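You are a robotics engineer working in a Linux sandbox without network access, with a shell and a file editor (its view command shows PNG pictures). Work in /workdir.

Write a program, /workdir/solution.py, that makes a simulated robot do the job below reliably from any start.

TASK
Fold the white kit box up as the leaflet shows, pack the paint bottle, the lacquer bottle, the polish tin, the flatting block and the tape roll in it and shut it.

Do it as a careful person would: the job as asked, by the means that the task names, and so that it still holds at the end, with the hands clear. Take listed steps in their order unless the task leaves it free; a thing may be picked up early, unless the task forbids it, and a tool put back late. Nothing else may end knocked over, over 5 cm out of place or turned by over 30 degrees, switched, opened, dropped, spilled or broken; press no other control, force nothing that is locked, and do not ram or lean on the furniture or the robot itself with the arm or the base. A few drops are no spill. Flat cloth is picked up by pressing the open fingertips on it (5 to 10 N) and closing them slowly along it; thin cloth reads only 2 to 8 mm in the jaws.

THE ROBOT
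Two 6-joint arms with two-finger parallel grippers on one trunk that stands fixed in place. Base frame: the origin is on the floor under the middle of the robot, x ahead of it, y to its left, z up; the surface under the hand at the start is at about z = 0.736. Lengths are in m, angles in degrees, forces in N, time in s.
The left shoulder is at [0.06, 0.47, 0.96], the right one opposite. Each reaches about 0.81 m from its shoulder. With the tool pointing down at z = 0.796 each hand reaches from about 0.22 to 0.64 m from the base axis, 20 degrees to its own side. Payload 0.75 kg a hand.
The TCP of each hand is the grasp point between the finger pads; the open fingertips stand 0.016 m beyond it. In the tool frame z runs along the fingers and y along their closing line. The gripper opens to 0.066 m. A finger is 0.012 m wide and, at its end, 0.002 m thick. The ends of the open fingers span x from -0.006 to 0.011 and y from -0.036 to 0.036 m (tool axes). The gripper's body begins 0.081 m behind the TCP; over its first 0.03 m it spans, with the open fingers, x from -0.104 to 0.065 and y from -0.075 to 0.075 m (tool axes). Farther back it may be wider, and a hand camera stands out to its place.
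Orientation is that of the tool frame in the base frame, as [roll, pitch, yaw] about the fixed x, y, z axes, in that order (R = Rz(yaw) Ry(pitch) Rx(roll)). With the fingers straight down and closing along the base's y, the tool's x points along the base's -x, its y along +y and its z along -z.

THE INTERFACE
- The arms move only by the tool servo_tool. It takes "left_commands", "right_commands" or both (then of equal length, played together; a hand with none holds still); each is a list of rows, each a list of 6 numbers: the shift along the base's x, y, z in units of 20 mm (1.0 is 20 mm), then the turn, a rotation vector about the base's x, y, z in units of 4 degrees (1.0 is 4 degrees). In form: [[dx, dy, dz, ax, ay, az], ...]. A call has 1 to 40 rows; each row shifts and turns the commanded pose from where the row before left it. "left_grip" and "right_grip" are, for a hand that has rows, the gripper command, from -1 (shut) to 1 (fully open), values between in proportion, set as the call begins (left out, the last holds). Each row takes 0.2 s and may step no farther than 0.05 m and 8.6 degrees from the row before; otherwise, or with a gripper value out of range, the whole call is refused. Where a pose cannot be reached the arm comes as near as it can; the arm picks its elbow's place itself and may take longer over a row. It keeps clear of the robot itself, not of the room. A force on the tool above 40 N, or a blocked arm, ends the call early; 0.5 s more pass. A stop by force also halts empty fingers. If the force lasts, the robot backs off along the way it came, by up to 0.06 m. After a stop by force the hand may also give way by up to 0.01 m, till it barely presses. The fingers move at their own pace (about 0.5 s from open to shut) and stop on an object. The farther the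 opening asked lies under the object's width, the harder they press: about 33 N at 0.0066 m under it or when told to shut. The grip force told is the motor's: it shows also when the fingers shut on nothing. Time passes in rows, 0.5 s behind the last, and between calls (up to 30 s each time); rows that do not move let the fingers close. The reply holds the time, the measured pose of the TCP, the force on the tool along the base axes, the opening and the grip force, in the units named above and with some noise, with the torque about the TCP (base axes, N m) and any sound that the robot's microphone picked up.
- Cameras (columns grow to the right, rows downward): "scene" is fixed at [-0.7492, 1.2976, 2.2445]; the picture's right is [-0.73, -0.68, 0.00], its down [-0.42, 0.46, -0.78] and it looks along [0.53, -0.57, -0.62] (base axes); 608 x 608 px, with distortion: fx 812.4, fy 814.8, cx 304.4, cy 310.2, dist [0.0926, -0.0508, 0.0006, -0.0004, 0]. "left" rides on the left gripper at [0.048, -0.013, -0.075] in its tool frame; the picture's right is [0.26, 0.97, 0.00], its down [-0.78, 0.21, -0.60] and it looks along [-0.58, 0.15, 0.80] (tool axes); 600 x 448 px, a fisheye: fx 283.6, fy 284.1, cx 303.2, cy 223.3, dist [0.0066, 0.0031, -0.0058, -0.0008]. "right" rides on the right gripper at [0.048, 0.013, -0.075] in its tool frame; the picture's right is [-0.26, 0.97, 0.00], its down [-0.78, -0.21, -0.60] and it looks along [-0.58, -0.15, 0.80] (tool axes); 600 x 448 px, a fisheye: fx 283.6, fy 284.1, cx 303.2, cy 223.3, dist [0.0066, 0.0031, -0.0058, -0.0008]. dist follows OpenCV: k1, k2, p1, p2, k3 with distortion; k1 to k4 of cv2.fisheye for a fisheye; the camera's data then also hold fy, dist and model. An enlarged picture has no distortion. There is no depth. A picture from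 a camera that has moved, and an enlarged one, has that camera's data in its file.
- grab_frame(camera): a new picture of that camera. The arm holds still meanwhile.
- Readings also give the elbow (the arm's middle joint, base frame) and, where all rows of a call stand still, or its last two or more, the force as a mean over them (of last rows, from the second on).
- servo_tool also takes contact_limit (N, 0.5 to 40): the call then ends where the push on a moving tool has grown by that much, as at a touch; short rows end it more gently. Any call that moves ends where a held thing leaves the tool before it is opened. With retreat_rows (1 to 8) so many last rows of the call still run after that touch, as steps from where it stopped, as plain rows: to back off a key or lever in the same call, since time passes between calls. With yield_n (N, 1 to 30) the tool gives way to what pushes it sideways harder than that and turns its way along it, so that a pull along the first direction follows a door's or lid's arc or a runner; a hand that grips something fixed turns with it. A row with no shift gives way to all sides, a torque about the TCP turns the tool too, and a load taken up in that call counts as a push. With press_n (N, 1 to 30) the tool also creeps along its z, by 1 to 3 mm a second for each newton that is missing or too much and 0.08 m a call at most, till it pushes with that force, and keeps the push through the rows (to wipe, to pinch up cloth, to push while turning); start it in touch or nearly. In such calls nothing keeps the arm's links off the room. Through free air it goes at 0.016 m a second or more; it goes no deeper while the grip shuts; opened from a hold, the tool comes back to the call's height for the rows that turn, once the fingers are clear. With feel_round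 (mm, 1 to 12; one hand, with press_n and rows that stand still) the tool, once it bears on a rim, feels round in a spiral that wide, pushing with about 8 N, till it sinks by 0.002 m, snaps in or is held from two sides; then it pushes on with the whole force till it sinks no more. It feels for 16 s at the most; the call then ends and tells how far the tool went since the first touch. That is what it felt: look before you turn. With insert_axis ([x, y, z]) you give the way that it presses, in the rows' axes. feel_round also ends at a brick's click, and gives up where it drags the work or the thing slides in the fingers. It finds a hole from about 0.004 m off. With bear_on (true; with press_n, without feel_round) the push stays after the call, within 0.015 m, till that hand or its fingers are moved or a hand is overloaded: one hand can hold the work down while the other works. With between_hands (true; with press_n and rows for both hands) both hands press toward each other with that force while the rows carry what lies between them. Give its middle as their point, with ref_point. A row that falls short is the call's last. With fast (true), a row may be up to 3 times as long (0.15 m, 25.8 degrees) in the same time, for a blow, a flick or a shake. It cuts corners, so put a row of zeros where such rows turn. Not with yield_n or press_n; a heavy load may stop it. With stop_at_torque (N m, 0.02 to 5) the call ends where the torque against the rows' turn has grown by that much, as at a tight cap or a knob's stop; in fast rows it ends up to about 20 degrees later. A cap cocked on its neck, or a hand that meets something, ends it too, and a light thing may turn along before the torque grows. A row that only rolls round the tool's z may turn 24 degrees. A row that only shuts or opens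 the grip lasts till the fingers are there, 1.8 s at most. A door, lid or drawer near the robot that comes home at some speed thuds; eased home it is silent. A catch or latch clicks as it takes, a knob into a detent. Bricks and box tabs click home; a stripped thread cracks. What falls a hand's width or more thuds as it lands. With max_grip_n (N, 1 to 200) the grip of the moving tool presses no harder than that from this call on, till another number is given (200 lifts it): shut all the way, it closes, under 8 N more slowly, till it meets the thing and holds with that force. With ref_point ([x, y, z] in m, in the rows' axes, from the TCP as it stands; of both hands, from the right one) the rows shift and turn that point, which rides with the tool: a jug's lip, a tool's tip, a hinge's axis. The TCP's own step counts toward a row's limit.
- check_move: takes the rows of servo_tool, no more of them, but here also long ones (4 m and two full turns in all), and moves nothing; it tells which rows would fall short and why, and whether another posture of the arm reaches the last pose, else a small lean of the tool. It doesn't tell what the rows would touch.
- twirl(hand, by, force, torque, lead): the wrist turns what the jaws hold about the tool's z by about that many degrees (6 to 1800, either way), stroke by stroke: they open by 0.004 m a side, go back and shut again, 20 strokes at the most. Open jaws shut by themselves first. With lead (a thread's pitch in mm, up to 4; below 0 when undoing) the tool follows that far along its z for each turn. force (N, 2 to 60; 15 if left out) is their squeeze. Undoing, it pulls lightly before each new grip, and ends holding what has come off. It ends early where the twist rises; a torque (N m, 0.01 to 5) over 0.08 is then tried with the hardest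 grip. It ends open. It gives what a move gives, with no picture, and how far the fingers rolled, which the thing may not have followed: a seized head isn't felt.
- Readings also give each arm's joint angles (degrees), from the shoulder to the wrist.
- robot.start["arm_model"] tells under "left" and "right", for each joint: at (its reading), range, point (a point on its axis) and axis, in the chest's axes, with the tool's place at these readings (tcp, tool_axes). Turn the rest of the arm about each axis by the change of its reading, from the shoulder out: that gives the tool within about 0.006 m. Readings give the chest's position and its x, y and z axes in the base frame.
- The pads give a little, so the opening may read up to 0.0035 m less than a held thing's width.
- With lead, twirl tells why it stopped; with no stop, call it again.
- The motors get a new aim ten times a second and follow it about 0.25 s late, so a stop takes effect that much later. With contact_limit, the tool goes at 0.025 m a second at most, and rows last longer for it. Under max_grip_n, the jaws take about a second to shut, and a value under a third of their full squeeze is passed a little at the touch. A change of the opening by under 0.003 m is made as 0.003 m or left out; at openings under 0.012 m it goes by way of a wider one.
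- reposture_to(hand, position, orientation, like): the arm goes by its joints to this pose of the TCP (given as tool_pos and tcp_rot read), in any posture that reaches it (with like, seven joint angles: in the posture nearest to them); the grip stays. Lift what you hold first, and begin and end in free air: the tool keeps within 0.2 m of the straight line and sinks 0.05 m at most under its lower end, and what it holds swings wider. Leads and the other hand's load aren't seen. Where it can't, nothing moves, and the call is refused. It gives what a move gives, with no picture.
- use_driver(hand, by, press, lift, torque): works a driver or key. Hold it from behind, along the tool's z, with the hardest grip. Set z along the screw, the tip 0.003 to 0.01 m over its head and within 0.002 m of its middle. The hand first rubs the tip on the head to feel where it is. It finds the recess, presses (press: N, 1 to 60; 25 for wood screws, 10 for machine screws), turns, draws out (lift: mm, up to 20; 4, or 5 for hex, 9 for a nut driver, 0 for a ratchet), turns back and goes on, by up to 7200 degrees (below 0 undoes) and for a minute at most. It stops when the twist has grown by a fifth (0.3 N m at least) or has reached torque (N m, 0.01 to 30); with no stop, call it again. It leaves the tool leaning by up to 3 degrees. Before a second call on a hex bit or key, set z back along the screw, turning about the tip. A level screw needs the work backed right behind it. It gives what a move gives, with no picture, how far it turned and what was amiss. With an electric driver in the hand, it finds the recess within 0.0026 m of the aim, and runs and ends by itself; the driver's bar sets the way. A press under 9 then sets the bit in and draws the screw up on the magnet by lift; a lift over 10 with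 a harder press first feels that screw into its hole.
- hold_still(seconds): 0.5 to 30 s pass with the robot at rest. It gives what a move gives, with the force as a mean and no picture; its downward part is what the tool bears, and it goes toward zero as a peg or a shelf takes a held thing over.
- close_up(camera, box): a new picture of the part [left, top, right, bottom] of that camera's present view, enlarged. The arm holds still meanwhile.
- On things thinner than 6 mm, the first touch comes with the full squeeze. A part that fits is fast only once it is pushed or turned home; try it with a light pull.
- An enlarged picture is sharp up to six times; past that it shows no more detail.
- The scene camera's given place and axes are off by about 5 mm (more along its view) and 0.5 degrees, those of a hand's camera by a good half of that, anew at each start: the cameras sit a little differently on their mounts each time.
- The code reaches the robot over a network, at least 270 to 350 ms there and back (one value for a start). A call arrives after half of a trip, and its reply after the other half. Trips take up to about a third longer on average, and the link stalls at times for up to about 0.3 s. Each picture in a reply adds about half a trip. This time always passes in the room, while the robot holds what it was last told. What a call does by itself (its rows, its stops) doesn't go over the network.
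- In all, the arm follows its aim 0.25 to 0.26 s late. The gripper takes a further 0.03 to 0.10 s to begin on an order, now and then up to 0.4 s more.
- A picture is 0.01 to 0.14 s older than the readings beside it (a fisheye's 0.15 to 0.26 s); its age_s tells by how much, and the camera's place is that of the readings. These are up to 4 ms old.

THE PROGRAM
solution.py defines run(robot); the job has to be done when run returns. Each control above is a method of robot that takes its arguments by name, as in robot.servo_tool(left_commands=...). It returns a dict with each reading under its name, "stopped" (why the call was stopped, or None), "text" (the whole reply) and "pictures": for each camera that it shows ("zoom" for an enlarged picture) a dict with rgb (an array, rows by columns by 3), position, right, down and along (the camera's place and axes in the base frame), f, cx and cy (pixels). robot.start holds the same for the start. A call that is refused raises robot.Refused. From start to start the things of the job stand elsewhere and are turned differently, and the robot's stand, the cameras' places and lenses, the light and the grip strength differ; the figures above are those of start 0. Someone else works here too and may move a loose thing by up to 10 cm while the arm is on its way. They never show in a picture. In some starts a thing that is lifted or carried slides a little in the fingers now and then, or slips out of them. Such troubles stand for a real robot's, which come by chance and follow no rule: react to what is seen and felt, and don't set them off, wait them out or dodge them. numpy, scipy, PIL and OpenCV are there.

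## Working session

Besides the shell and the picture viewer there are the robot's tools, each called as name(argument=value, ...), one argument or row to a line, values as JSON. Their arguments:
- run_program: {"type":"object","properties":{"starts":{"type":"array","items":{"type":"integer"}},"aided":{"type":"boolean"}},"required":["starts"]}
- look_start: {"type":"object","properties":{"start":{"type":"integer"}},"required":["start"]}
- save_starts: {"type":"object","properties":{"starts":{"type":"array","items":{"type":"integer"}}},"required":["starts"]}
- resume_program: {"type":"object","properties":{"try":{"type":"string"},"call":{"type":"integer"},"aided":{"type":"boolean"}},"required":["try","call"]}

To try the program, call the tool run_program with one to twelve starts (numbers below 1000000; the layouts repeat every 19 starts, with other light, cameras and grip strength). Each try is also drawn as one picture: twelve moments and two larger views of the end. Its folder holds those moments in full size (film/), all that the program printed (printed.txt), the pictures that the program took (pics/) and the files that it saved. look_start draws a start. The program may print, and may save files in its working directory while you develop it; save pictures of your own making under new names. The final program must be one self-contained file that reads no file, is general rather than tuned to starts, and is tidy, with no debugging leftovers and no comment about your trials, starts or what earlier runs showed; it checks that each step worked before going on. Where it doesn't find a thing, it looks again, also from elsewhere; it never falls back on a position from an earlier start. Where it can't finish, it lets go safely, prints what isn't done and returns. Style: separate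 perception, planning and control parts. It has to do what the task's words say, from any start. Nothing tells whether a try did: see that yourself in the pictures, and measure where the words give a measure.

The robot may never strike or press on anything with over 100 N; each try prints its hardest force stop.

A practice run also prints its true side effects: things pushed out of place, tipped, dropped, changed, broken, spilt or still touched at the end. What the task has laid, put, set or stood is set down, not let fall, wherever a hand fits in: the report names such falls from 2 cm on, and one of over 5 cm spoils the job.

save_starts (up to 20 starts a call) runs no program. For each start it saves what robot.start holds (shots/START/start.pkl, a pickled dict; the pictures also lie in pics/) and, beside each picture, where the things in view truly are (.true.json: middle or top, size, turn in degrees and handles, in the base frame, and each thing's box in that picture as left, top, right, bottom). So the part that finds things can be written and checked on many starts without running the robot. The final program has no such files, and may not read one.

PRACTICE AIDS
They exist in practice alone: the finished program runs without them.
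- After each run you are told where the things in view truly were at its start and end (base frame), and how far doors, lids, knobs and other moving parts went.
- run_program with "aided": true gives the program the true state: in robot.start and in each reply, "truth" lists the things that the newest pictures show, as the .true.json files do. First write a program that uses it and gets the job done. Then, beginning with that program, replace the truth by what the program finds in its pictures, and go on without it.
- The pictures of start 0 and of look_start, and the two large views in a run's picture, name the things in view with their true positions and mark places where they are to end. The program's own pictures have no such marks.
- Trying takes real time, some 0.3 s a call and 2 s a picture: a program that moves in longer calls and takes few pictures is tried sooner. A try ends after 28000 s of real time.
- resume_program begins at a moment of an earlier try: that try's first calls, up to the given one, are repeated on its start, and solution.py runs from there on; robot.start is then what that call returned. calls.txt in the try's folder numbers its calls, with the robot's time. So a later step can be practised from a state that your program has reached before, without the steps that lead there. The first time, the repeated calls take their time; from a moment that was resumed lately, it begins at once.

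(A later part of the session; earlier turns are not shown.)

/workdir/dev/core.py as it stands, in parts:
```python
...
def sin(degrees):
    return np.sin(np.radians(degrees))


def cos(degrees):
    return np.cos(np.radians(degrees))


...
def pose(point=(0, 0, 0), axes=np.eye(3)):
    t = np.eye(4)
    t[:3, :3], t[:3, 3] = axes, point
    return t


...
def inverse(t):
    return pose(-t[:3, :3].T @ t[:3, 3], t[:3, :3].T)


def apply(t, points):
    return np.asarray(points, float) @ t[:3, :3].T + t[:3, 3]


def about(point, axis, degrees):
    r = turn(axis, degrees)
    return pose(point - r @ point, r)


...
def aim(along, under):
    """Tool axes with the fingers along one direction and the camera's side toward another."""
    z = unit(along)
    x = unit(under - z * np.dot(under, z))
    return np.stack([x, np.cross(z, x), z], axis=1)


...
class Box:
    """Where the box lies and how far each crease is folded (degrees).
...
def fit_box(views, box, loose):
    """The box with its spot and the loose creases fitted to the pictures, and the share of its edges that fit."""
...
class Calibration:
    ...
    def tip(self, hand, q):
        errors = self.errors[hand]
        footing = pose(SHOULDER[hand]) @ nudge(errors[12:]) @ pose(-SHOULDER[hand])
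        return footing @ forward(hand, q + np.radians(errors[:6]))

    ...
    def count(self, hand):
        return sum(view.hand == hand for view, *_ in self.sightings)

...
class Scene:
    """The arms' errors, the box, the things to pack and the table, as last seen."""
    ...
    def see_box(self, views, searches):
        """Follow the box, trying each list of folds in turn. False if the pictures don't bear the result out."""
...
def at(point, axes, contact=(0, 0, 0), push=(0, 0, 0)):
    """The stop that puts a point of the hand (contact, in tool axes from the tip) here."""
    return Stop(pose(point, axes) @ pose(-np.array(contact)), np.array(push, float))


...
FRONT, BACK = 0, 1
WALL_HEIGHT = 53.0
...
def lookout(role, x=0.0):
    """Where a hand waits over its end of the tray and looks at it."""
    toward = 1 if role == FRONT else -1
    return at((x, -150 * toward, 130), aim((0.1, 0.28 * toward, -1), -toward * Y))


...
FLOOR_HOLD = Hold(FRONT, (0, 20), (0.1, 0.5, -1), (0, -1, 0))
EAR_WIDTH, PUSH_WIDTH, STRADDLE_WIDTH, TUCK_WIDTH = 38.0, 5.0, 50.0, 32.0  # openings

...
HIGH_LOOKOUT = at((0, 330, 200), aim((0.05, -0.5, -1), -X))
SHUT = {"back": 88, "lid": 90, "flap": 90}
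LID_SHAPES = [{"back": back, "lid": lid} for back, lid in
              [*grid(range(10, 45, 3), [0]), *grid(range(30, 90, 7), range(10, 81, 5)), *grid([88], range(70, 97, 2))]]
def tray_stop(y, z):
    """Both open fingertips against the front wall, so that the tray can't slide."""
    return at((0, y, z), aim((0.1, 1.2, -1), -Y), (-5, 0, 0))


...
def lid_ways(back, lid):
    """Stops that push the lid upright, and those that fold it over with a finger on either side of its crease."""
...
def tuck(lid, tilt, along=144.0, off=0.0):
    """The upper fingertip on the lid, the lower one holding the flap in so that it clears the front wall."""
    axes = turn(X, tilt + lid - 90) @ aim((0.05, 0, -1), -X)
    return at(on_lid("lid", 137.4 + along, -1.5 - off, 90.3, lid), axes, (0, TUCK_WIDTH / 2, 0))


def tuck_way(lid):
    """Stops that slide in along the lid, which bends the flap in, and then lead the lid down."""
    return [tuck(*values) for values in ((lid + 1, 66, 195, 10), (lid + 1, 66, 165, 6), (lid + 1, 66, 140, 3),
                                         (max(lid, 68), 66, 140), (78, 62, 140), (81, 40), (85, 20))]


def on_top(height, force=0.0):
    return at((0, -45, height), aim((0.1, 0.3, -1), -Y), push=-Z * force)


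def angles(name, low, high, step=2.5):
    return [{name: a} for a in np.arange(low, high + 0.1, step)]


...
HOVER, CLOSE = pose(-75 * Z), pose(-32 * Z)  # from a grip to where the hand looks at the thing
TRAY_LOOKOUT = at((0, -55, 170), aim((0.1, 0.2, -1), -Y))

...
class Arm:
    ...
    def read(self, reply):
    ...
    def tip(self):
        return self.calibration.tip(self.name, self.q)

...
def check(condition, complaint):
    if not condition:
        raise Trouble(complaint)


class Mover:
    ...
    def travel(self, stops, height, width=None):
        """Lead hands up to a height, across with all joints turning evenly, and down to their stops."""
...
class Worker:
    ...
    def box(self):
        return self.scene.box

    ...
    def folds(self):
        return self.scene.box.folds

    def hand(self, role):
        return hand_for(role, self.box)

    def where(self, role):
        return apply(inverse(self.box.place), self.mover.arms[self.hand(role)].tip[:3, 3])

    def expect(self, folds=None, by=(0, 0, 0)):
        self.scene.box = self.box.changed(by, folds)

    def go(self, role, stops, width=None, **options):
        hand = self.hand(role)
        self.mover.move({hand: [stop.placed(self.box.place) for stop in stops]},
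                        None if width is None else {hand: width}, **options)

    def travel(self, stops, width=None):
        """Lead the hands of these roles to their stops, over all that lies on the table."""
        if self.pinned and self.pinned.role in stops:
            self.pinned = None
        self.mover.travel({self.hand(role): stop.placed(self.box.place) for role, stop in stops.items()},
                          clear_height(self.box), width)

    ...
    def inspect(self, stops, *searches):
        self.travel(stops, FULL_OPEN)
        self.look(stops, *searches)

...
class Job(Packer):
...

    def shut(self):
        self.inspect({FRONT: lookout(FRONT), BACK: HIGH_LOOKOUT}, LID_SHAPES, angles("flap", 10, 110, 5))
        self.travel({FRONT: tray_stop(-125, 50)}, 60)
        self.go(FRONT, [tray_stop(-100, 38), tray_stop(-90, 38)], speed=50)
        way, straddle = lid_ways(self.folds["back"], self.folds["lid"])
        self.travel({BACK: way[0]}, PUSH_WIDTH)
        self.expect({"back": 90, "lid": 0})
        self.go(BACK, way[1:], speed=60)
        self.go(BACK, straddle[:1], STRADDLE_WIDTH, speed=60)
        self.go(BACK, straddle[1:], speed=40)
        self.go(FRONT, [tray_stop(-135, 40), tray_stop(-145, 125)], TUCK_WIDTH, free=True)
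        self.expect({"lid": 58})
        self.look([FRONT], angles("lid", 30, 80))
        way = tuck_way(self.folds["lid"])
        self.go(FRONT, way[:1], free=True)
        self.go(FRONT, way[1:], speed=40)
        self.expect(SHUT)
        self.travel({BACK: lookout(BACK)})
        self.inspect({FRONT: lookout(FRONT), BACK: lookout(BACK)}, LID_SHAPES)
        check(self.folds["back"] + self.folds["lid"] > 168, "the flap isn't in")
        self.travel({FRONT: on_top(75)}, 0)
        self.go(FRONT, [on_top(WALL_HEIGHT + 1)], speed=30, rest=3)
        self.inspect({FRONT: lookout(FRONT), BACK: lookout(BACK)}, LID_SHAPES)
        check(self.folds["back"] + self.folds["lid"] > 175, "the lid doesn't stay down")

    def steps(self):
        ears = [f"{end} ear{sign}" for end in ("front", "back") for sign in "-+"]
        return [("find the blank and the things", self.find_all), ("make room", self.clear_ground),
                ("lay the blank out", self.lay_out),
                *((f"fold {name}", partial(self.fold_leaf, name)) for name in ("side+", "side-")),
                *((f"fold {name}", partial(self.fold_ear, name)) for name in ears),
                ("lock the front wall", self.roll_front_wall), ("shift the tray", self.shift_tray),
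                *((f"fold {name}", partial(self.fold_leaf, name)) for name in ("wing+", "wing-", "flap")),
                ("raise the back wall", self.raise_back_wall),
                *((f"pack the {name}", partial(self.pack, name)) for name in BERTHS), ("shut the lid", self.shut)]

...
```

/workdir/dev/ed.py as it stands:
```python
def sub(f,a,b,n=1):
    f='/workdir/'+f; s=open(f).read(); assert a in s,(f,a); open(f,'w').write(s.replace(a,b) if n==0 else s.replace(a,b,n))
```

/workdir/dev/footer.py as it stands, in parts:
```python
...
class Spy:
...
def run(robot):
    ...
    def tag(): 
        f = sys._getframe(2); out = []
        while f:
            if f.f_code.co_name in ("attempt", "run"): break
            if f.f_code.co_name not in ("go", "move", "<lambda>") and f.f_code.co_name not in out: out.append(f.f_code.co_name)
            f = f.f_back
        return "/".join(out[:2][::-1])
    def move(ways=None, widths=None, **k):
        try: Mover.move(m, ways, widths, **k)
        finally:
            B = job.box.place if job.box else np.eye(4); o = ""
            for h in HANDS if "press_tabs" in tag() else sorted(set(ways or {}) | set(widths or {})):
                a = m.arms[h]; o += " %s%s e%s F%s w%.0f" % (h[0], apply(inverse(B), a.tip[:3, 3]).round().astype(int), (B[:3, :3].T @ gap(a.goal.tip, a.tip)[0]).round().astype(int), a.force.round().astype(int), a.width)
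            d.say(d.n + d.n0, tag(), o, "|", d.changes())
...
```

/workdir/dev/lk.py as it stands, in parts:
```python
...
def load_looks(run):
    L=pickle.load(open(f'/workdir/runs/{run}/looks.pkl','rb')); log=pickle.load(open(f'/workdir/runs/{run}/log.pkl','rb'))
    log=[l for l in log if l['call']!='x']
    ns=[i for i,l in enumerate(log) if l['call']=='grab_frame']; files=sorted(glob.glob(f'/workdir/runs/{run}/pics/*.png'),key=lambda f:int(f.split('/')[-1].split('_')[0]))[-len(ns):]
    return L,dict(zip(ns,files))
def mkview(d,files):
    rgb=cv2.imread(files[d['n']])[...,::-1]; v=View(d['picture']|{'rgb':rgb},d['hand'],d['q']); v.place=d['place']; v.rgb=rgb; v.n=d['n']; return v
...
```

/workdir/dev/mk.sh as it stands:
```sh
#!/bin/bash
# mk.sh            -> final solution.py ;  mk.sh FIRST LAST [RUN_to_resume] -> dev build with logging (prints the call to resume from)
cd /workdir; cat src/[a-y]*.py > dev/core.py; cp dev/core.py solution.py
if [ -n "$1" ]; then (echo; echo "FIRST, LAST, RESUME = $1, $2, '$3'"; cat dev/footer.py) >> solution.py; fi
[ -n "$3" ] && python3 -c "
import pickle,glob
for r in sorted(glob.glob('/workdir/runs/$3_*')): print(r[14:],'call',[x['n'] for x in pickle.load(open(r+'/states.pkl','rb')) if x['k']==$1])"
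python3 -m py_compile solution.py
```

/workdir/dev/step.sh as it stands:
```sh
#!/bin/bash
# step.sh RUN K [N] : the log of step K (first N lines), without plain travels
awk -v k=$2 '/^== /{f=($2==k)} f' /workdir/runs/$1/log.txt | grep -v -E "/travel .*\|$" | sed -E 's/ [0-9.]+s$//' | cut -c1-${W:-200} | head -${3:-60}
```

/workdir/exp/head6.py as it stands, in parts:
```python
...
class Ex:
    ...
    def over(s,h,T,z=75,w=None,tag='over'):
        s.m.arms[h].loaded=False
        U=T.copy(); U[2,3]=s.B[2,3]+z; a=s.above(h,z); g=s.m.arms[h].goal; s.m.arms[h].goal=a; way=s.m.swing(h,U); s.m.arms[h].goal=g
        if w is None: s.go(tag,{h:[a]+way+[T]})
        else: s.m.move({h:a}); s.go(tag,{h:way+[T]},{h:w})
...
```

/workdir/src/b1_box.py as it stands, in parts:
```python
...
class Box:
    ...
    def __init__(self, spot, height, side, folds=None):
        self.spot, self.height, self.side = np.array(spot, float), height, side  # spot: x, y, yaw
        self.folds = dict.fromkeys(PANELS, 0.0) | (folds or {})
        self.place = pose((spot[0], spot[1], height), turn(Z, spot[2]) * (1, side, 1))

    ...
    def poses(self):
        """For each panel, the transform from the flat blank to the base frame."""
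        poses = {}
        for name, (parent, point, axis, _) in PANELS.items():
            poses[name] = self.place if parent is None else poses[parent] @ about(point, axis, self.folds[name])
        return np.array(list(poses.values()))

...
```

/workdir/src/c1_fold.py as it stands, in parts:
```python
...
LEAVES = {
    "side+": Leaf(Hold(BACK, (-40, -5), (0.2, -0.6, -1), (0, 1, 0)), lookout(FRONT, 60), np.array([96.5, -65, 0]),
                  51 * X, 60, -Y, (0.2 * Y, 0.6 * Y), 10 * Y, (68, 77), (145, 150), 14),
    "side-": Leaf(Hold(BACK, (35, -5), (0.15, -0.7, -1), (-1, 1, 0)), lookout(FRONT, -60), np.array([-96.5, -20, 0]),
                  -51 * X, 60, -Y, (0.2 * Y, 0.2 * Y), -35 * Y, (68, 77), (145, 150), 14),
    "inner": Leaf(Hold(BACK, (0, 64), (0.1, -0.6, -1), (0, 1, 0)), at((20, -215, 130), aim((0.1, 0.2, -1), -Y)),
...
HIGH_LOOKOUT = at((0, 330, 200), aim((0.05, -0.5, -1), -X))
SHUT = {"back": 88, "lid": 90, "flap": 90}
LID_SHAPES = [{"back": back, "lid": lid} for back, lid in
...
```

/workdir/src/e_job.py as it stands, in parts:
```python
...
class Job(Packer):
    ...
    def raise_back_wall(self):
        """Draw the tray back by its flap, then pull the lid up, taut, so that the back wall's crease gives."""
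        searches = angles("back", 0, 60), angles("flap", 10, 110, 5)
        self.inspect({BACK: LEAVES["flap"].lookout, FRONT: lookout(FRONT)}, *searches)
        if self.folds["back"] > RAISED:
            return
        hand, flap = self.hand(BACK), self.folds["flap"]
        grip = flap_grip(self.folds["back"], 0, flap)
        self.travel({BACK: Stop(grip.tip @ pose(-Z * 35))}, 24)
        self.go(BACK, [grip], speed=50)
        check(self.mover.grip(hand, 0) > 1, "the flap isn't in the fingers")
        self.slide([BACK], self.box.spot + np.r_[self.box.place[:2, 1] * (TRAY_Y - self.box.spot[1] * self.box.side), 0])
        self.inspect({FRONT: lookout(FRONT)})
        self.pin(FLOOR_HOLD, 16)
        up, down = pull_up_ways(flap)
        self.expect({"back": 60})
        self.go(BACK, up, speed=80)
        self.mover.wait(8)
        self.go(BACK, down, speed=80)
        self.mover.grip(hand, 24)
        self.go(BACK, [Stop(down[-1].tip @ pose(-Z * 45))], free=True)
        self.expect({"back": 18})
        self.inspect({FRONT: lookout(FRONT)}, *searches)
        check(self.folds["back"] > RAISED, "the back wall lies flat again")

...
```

View /tmp/m.png

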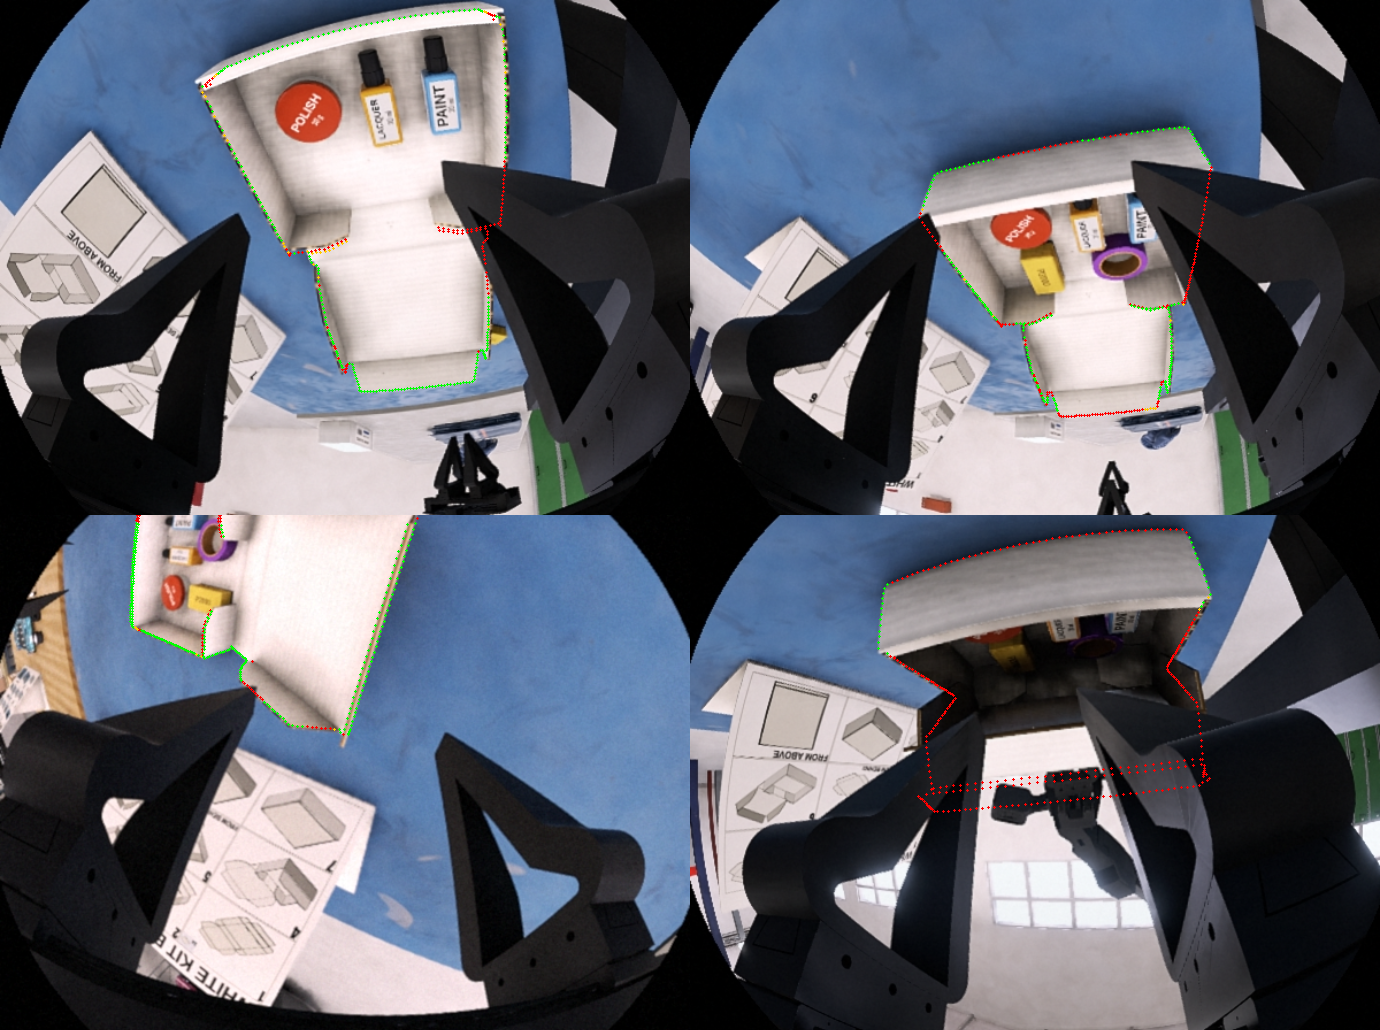

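```bash
cd /workdir && PYTHONPATH=dev python3 - <<'E'
from ed import sub
sub('src/c2_pack.py','at((0, -55, 170), aim((0.1, 0.2, -1), -Y))','at((0, -105, 170), aim((0.1, 0.3, -1), -Y))')
sub('src/c1_fold.py','= 38.0, 5.0, 50.0, 32.0','= 38.0, 5.0, 34.0, 32.0')
s=open('src/c1_fold.py').read()
a=s.index('def tuck_way('); b=s.index('def on_top(')
s=s[:a]+'''def flap_in_way(flap):
    """Stops that land the lower fingertip on the flap and push along the lid, which bends the flap in."""
    along, off = 151 + 24 * cos(flap), 28 - 24 * sin(flap)
    return [tuck(50, 66, along, off), tuck(60, 66, along, off), tuck(66, 66, along, off),
            tuck(66, 66, 153, 4), tuck(66, 66, 142, 3)]


LID_DOWN_WAY = [tuck(68, 66, 141), tuck(73, 66, 141), tuck(78, 62, 141), tuck(81, 40), tuck(85, 20)]


'''+s[b:]
open('src/c1_fold.py','w').write(s)
s=open('src/e_job.py').read()
a=s.index('    def shut('); b=s.index('    def steps(')
s=s[:a]+'''    def fold_lid_over(self):
        """With the tray backed by one hand, stand the back wall up and fold the lid most of the way over."""
        self.travel({FRONT: tray_stop(-125, 50)}, 60)
        self.go(FRONT, [tray_stop(-100, 38), tray_stop(-89, 38)], speed=50)
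        way, straddle = lid_ways(self.folds["back"], self.folds["lid"])
        self.travel({BACK: way[0]}, PUSH_WIDTH)
        self.expect({"back": 90, "lid": 0})
        self.go(BACK, way[1:], speed=60)
        self.go(BACK, straddle[:1], STRADDLE_WIDTH, speed=60)
        self.go(BACK, straddle[1:], speed=40)
        self.go(FRONT, [tray_stop(-135, 40), tray_stop(-145, 150)], TUCK_WIDTH, free=True)

    def tuck_flap_in(self):
        """Push the flap in and lead the lid down; the tray ends against the finger behind its back wall."""
        way = flap_in_way(self.folds["flap"])
        for stops, speed in ((way[:1], 120), (way[1:], 50), (LID_DOWN_WAY, 50)):
            self.expect(by=np.r_[self.box.place[:2, 1] * (self.where(BACK, STRADDLE_WIDTH / 2)[1] - 88), 0])
            self.go(FRONT, stops, speed=speed, free=len(stops) == 1)
        self.expect(SHUT)
        self.travel({BACK: lookout(BACK)})

    def lid_angle(self, back_lookout):
        self.inspect({FRONT: lookout(FRONT), BACK: back_lookout}, LID_SHAPES, angles("flap", 30, 110, 5))
        return self.folds["back"] + self.folds["lid"]

    def shut(self):
        if self.lid_angle(HIGH_LOOKOUT) < 168:
            self.fold_lid_over()
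            self.tuck_flap_in()
            check(self.lid_angle(lookout(BACK)) > 168, "the flap isn't in")
        self.travel({FRONT: on_top(75)}, 0)
        self.go(FRONT, [on_top(WALL_HEIGHT + 1)], speed=30, rest=3)
        check(self.lid_angle(lookout(BACK)) > 175, "the lid doesn't stay down")

'''+s[b:]
open('src/e_job.py','w').write(s)
sub('src/e_job.py','''    def where(self, role):
        return apply(inverse(self.box.place), self.mover.arms[self.hand(role)].tip[:3, 3])''','''    def where(self, role, across=0.0):
        """Where the tip is, or a point this far from it along the closing line."""
        return apply(inverse(self.box.place) @ self.mover.arms[self.hand(role)].tip, Y * across * self.box.side)''')
sub('dev/footer.py','if "press_tabs" in tag()','if "press_tabs" in tag() or "tuck" in tag()')
E
dev/mk.sh 20 20 065; python3 dev/dry.py 6,8 20 20
cat > dev/evl.py <<'E'
"""evl.py RUNS.. : replay all box looks of these runs with the present core; prints the outliers and totals"""
import sys; sys.path.insert(0,'/workdir/dev')
from lk import *
import core
from multiprocessing import Pool
np.set_printoptions(precision=1,suppress=True)
def do(run):
    L,files=load_looks(run); out=[]
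    for l in L:
        if l['kind']!='box' or not l['truth']: continue
        sc=Scene(); sc.box=Box(*l['before']); fits=[]
        def fit(*a): r=fit_box(*a); fits.append(r[1]); return r
        core.fit_box=fit
        ok=sc.see_box([mkview(d,files) for d in l['views']],l['searches']); t=l['truth']
        names=sorted({n for c in l['searches'] for n in c[0]}-t['stale']-{'rim','inner'})
        out.append((run,[d['n'] for d in l['views']],max(fits[1::2]),sc.box.spot-t['spot'],{n:(round(sc.box.folds[n]),round(t['folds'][n])) for n in names if n in t['folds']}))
    m=np.median([o[3] for o in out],axis=0)
    return [(r,n,f,d-m,a) for r,n,f,d,a in out]
if __name__=='__main__':
    runs=[r.split('/')[-1] for a in sys.argv[1:] for r in sorted(glob.glob(f'/workdir/runs/{a}*'))]
    R=sum(Pool(2).map(do,runs,1),[])
    for r,n,f,d,a in R:
        if f<.7 or (np.abs(d)>(2.5,2.5,1.5)).any() or any(abs(x-y)>5 for x,y in a.values()): print(r,n,'%.2f'%f,d,a)
    print(len(R),'fit',np.percentile([r[2]*100 for r in R],[0,5,25,50]),'rms*10',np.sqrt(np.mean([r[3]**2 for r in R],axis=0))*10)
E
time python3 dev/evl.py 058 063 064 065
```

```text
065_start6 call [379]
START 6
  !! shut:1686/fold_lid_over:1668 {'l rail/lid': 0}
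START 8
  !! shut:1686/fold_lid_over:1668 {'r rail/lid': 0}
058_start1 [182, 183] 0.14 [  8.  173.5 -80.8] {'front': (90, 51)}
058_start1 [182, 183, 185, 186] 0.06 [  8.  173.5 -80.8] {'front': (90, 51)}
058_start1 [189, 190] 0.09 [  8.  173.5 -80.8] {'front': (90, 51)}
058_start1 [189, 190, 192, 193] 0.07 [  8.  173.5 -80.8] {'front': (90, 51)}
058_start1 [196, 197] 0.09 [  8.  173.5 -80.8] {'front': (90, 51)}
058_start1 [196, 197, 199, 200] 0.05 [  8.  173.5 -80.8] {'front': (90, 51)}
058_start1 [203, 204] 0.07 [  8.  173.5 -80.8] {'front': (90, 51)}
058_start1 [203, 204, 206, 207] 0.06 [  8.  173.5 -80.8] {'front': (90, 51)}
058_start6 [203, 204] 0.08 [ 22.4 178.  -83.1] {'front': (90, 51)}
058_start6 [203, 204, 206, 207] 0.07 [ 22.4 178.  -83.1] {'front': (90, 51)}
058_start6 [210, 211] 0.07 [ 22.4 178.  -83.1] {'front': (90, 51)}
058_start6 [210, 211, 213, 214] 0.06 [ 22.4 178.  -83.1] {'front': (90, 51)}
058_start6 [217, 218] 0.09 [ 22.4 178.  -83.1] {'front': (90, 51)}
058_start6 [217, 218, 220, 221] 0.08 [ 22.4 178.  -83.1] {'front': (90, 51)}
058_start6 [224, 225] 0.08 [ 22.4 178.  -83.1] {'front': (90, 51)}
058_start6 [224, 225, 227, 228] 0.09 [ 22.4 178.  -83.1] {'front': (90, 51)}
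063_start6 [127] 0.85 [-0.  -0.2 -0.1] {'back': (19, 21), 'flap': (62, 53)}
065_start6 [3] 0.82 [0.8 6.3 0.2] {}
065_start6 [56] 0.56 [ 0.3 -0.3 -0.6] {'lid': (52, 59)}
128 fit [ 5.   7.3 88.  93.6] rms*10 [ 59.6 621.5 289.7]
real	1m1.696s
user	1m52.606s
sys	0m1.318s
```

resume_program(
  try="065_start6",
  call=379,
  aided=true,
)

```text
start 6: the program ran to its end; ended at 984 s after 26 calls; force stops 0; side effects: none; picture: runs/066_start6/film.png
truly, at the start (base frame, m): white kit box middle [0.39, -0.05, 0.742], turned 0.0 degrees; paint bottle middle [0.35, -0.336, 0.751], turned -85.0 degrees; white kit box inside top [0.39, -0.049, 0.743], turned 0.0 degrees; lacquer bottle middle [0.384, -0.455, 0.751], turned -91.0 degrees; polish tin middle [0.49, -0.34, 0.75], turned 131.0 degrees; flatting block middle [0.283, 0.336, 0.75], turned -37.0 degrees; tape roll middle [0.444, 0.369, 0.749], turned 100.0 degrees; white kit box back wall middle [0.39, 0.062, 0.742], turned to -0.0 degrees (shut 90.0, open 0.0); white kit box left back ear middle [0.268, 0.062, 0.742], turned to 0.0 degrees (shut 90.0, open 0.0); white kit box lid middle [0.39, 0.169, 0.742], turned to 0.0 degrees (shut 90.0, open 0.0); white kit box left lid wing middle [0.279, 0.172, 0.742], turned to 0.0 degrees (shut 90.0, open 0.0); white kit box left side middle [0.268, -0.05, 0.742], turned to 0.0 degrees (shut 90.0, open 0.0); white kit box right back ear middle [0.512, 0.061, 0.742], turned to 0.0 degrees (shut 90.0, open 0.0); white kit box right lid wing middle [0.502, 0.172, 0.742], turned to 0.0 degrees (shut 90.0, open 0.0); white kit box left front ear middle [0.268, -0.163, 0.742], turned to -0.0 degrees (shut 90.0, open 0.0); white kit box right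 side middle [0.512, -0.05, 0.742], turned to 0.0 degrees (shut 90.0, open 0.0)
truly, at the end (base frame, m): white kit box middle [0.39, -0.049, 0.742], turned -2.0 degrees; white kit box wall top middle [0.386, -0.132, 0.794], turned to 77.4 degrees (shut 90.0, open 0.0); white kit box back wall middle [0.393, 0.039, 0.768], turned to 87.5 degrees (shut 90.0, open 0.0); white kit box front wall middle [0.386, -0.136, 0.768], turned to 89.6 degrees (shut 90.0, open 0.0); white kit box lid flap middle [0.387, -0.124, 0.773], turned to 87.7 degrees (shut 90.0, open 0.0); white kit box inner wall middle [0.387, -0.129, 0.769], turned to 101.6 degrees (shut 90.0, open 0.0); white kit box lid middle [0.39, -0.042, 0.794], turned to 92.0 degrees (shut 90.0, open 0.0); white kit box left lid wing middle [0.299, -0.042, 0.774], turned to 92.6 degrees (shut 90.0, open 0.0); white kit box left side middle [0.293, -0.045, 0.768], turned to 89.2 degrees (shut 90.0, open 0.0); white kit box right side middle [0.486, -0.053, 0.768], turned to 89.2 degrees (shut 90.0, open 0.0); leaflet middle [0.731, 0.08, 0.873], turned -83.0 degrees
truly, parts that move: white kit box back wall turns from 90 (shut) to 0 (open) degrees: -0 at the start, -0 to 90.5 on the way, 87.5 at the end; white kit box left back ear turns from 90 (shut) to 0 (open) degrees: 0 at the start, 0 to 90.2 on the way, 89.6 at the end; white kit box lid turns from 90 (shut) to 0 (open) degrees: 0 at the start, -2.2 to 92 on the way, 92 at the end; white kit box left lid wing turns from 90 (shut) to 0 (open) degrees: 0 at the start, 0 to 93 on the way, 92.6 at the end; white kit box left side turns from 90 (shut) to 0 (open) degrees: 0 at the start, 0 to 89.2 on the way, 89.2 at the end; white kit box right back ear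 turns from 90 (shut) to 0 (open) degrees: 0 at the start, 0 to 90.2 on the way, 89.6 at the end; white kit box right lid wing turns from 90 (shut) to 0 (open) degrees: 0 at the start, 0 to 96.8 on the way, 96.3 at the end; white kit box left front ear turns from 90 (shut) to 0 (open) degrees: -0 at the start, -0 to 90.8 on the way, 89.6 at the end
```

```bash
cd /workdir; dev/step.sh 066_start6 20 70 | sed -E 's/ (paint|lacquer|polish|flatting|tape)=\[[^]]*\]?//g' | tail -n +3; ls runs/066_start6/film | tail -3; python3 - <<'E'
import cv2
im=cv2.imread('/workdir/runs/066_start6/film.png'); cv2.imwrite('/tmp/m.png',im[600:])
E
```

```text
381 inspect/travel l[1 331 202] e[1 1 2] F[12 -4 -2] w66 r[-3 -151 125] e[-3 -1 -5] F[-6 -6 2] w66 | front=90 flap=53 s+=89 w+=97
LOOK [3, 4] ok fit [84] [392.6 -42.2 -1.6] d[1.6 -0.2 0.4] back=17(22) flap=112(53) lid=6(-2)
384 fold_lid_over/travel r[-1 -129 46] e[-2 0 -1] F[-6 -2 6] w60 | fe+=90
385 shut/fold_lid_over r[0 -93 33] e[0 -1 -1] F[-7 -6 6] w60 |
387 shut/fold_lid_over l[0 116 80] e[0 2 -3] F[-8 7 4] w5 | back=70 lid=8
388 shut/fold_lid_over l[0 97 67] e[0 3 -3] F[-8 8 6] w34 | back=89 be-=90
389 shut/fold_lid_over l[5 71 56] e[5 5 0] F[-8 14 7] w34 | lid=60 be+=90 box=[392 -45 -2 0]
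390 shut/fold_lid_over r[2 -150 147] e[1 -2 1] F[-2 2 -9] w32 | lid=58 box=[391 -48 -2 0] t
391 shut/tuck_flap_in l[4 75 57] e[4 2 1] F[-8 14 10] w34 r[7 -43 137] e[7 -10 -3] F[-13 -21 2] w33 | flap=86
392 shut/tuck_flap_in l[4 75 56] e[4 3 1] F[-5 8 6] w35 r[1 -54 103] e[1 0 1] F[-9 -11 5] w32 | lid=67 flap=104
393 shut/tuck_flap_in l[3 74 56] e[3 2 0] F[-4 6 5] w34 r[0 -69 63] e[0 3 3] F[-10 -9 3] w32 | lid=84 flap=94
396 inspect/travel r[-1 -66 82] e[-1 3 2] F[0 -2 -9] w32 | back=87 lid=87 flap=91
LOOK [19, 20] ok fit [87] [391.3 -49.5 -2.1] d[1.3 -0.5 -0.1] back=88(87) flap=29(91) lid=86(87)
401 shut r[-1 -44 55] e[-1 1 1] F[1 2 6] w0 | lid=92 flap=88
LOOK [25, 26] ok fit [91] [391.6 -49.8 -2. ] d[1.6 -0.8 -0. ] back=88(88) flap=62(88) lid=92(92)
09_962s.png
10_984s.png
11_984s.png
```

View /tmp/m.png

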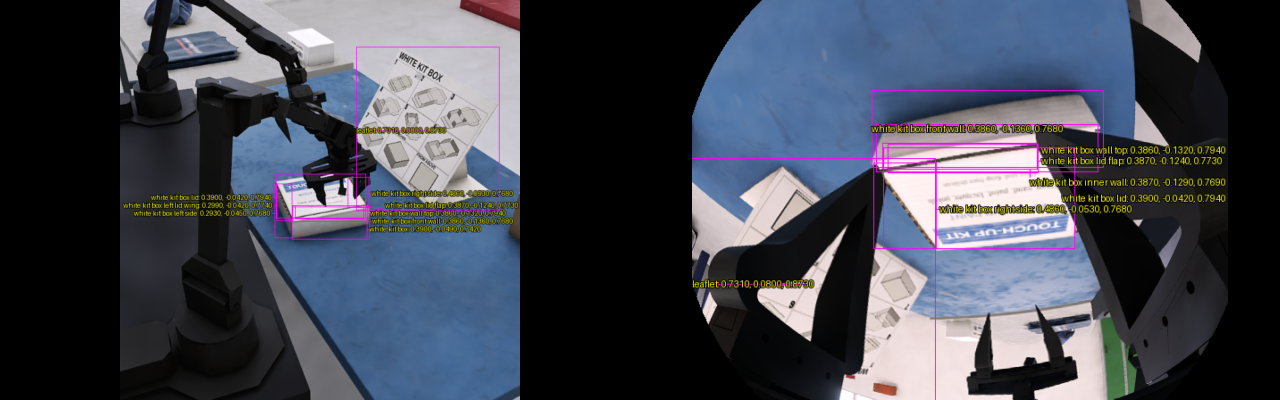

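```bash
cd /workdir && PYTHONPATH=dev python3 - <<'E'
from ed import sub
sub('src/e_job.py','''BACK: back_lookout}, LID_SHAPES, angles("flap", 30, 110, 5))''','''BACK: back_lookout}, LID_SHAPES)''')
sub('src/e_job.py','''        searches = angles("back", 0, 60), angles("flap", 10, 110, 5)
        self.inspect({BACK: LEAVES["flap"].lookout, FRONT: lookout(FRONT)}, *searches)''','''        search = angles("back", 0, 60)
        self.inspect({BACK: LEAVES["flap"].lookout, FRONT: lookout(FRONT)}, search)''')
sub('src/e_job.py','''        self.inspect({FRONT: lookout(FRONT)}, *searches)''','''        self.inspect({FRONT: TRAY_LOOKOUT}, search)''')
sub('src/c1_fold.py','SHUT = {"back": 88, "lid": 90, "flap": 90}','SHUT = {"back": 88, "lid": 90}')
sub('src/c1_fold.py','151 + 24 * cos(flap), 28 - 24 * sin(flap)','151 + 21 * cos(flap), 28 - 21 * sin(flap)')
sub('src/b1_box.py','''        self.place = pose((spot[0]''','''        self.tucked = self.folds["back"] + self.folds["lid"] > 168
        self.place = pose((spot[0]''')
sub('src/b1_box.py','''            poses[name] = self.place if parent is None else poses[parent] @ about(point, axis, self.folds[name])''','''            fold = 92 if name == "flap" and self.tucked else self.folds[name]
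            poses[name] = self.place if parent is None else poses[parent] @ about(point, axis, fold)''')
E
dev/mk.sh 0 99
cat > dev/sum.py <<'E'
"""sum.py RUN.. : one block per try: troubles, stops, pry tries, final truth"""
import sys,glob,re
for a in sys.argv[1:]:
  for r in sorted(glob.glob(f'/workdir/runs/{a}*')):
    L=open(r+'/log.txt').read().split('\n'); k=0; out=[]; last={}; steps={}
    for l in L:
        if l.startswith('=='): k=l.split()[1]; t=l.split('t=')[-1]; steps[k]=dict(last)
        if l.startswith('PRINT'): out.append(f'  [{k}] '+l[6:130])
        if l.startswith('#') and 'click' not in l and 'left the tool' not in l and 'passed its limit' not in l: out.append(f'  [{k}] '+l[:110])
        if 'BAD' in l: out.append(f'  [{k}] '+l[:130])
        if '|' in l: last.update(re.findall(r'([a-z+-]+)=(-?\d+)',l.split('|')[1]))
    pries=[]; k=0
    for l in L:
        if l.startswith('=='): k=l.split()[1]
        if re.match(r'\d+ \w+/pry ',l): pries.append(k)
    g=lambda k,ns:' '.join(f'{n}={steps.get(k,{}).get(n,"?")}' for n in ns.split())
    print(r[14:],'t=',t,'pries',{k:pries.count(k)//3 for k in sorted(set(pries)) if pries.count(k)>3},'|',g('9','s+ s- fe+ fe- be+ be-'),'|',g('15','w+ w- flap back'),'|',g('END','back lid flap'),'| pinch',sum('pinch_front_wall/grip' in l for l in L),'press',sum('press_tabs_home/grip' in l for l in L))
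    for o in out[:14]:
        if 'is folded, packed' not in o: print(o)
E
```

```text
(no output)
```

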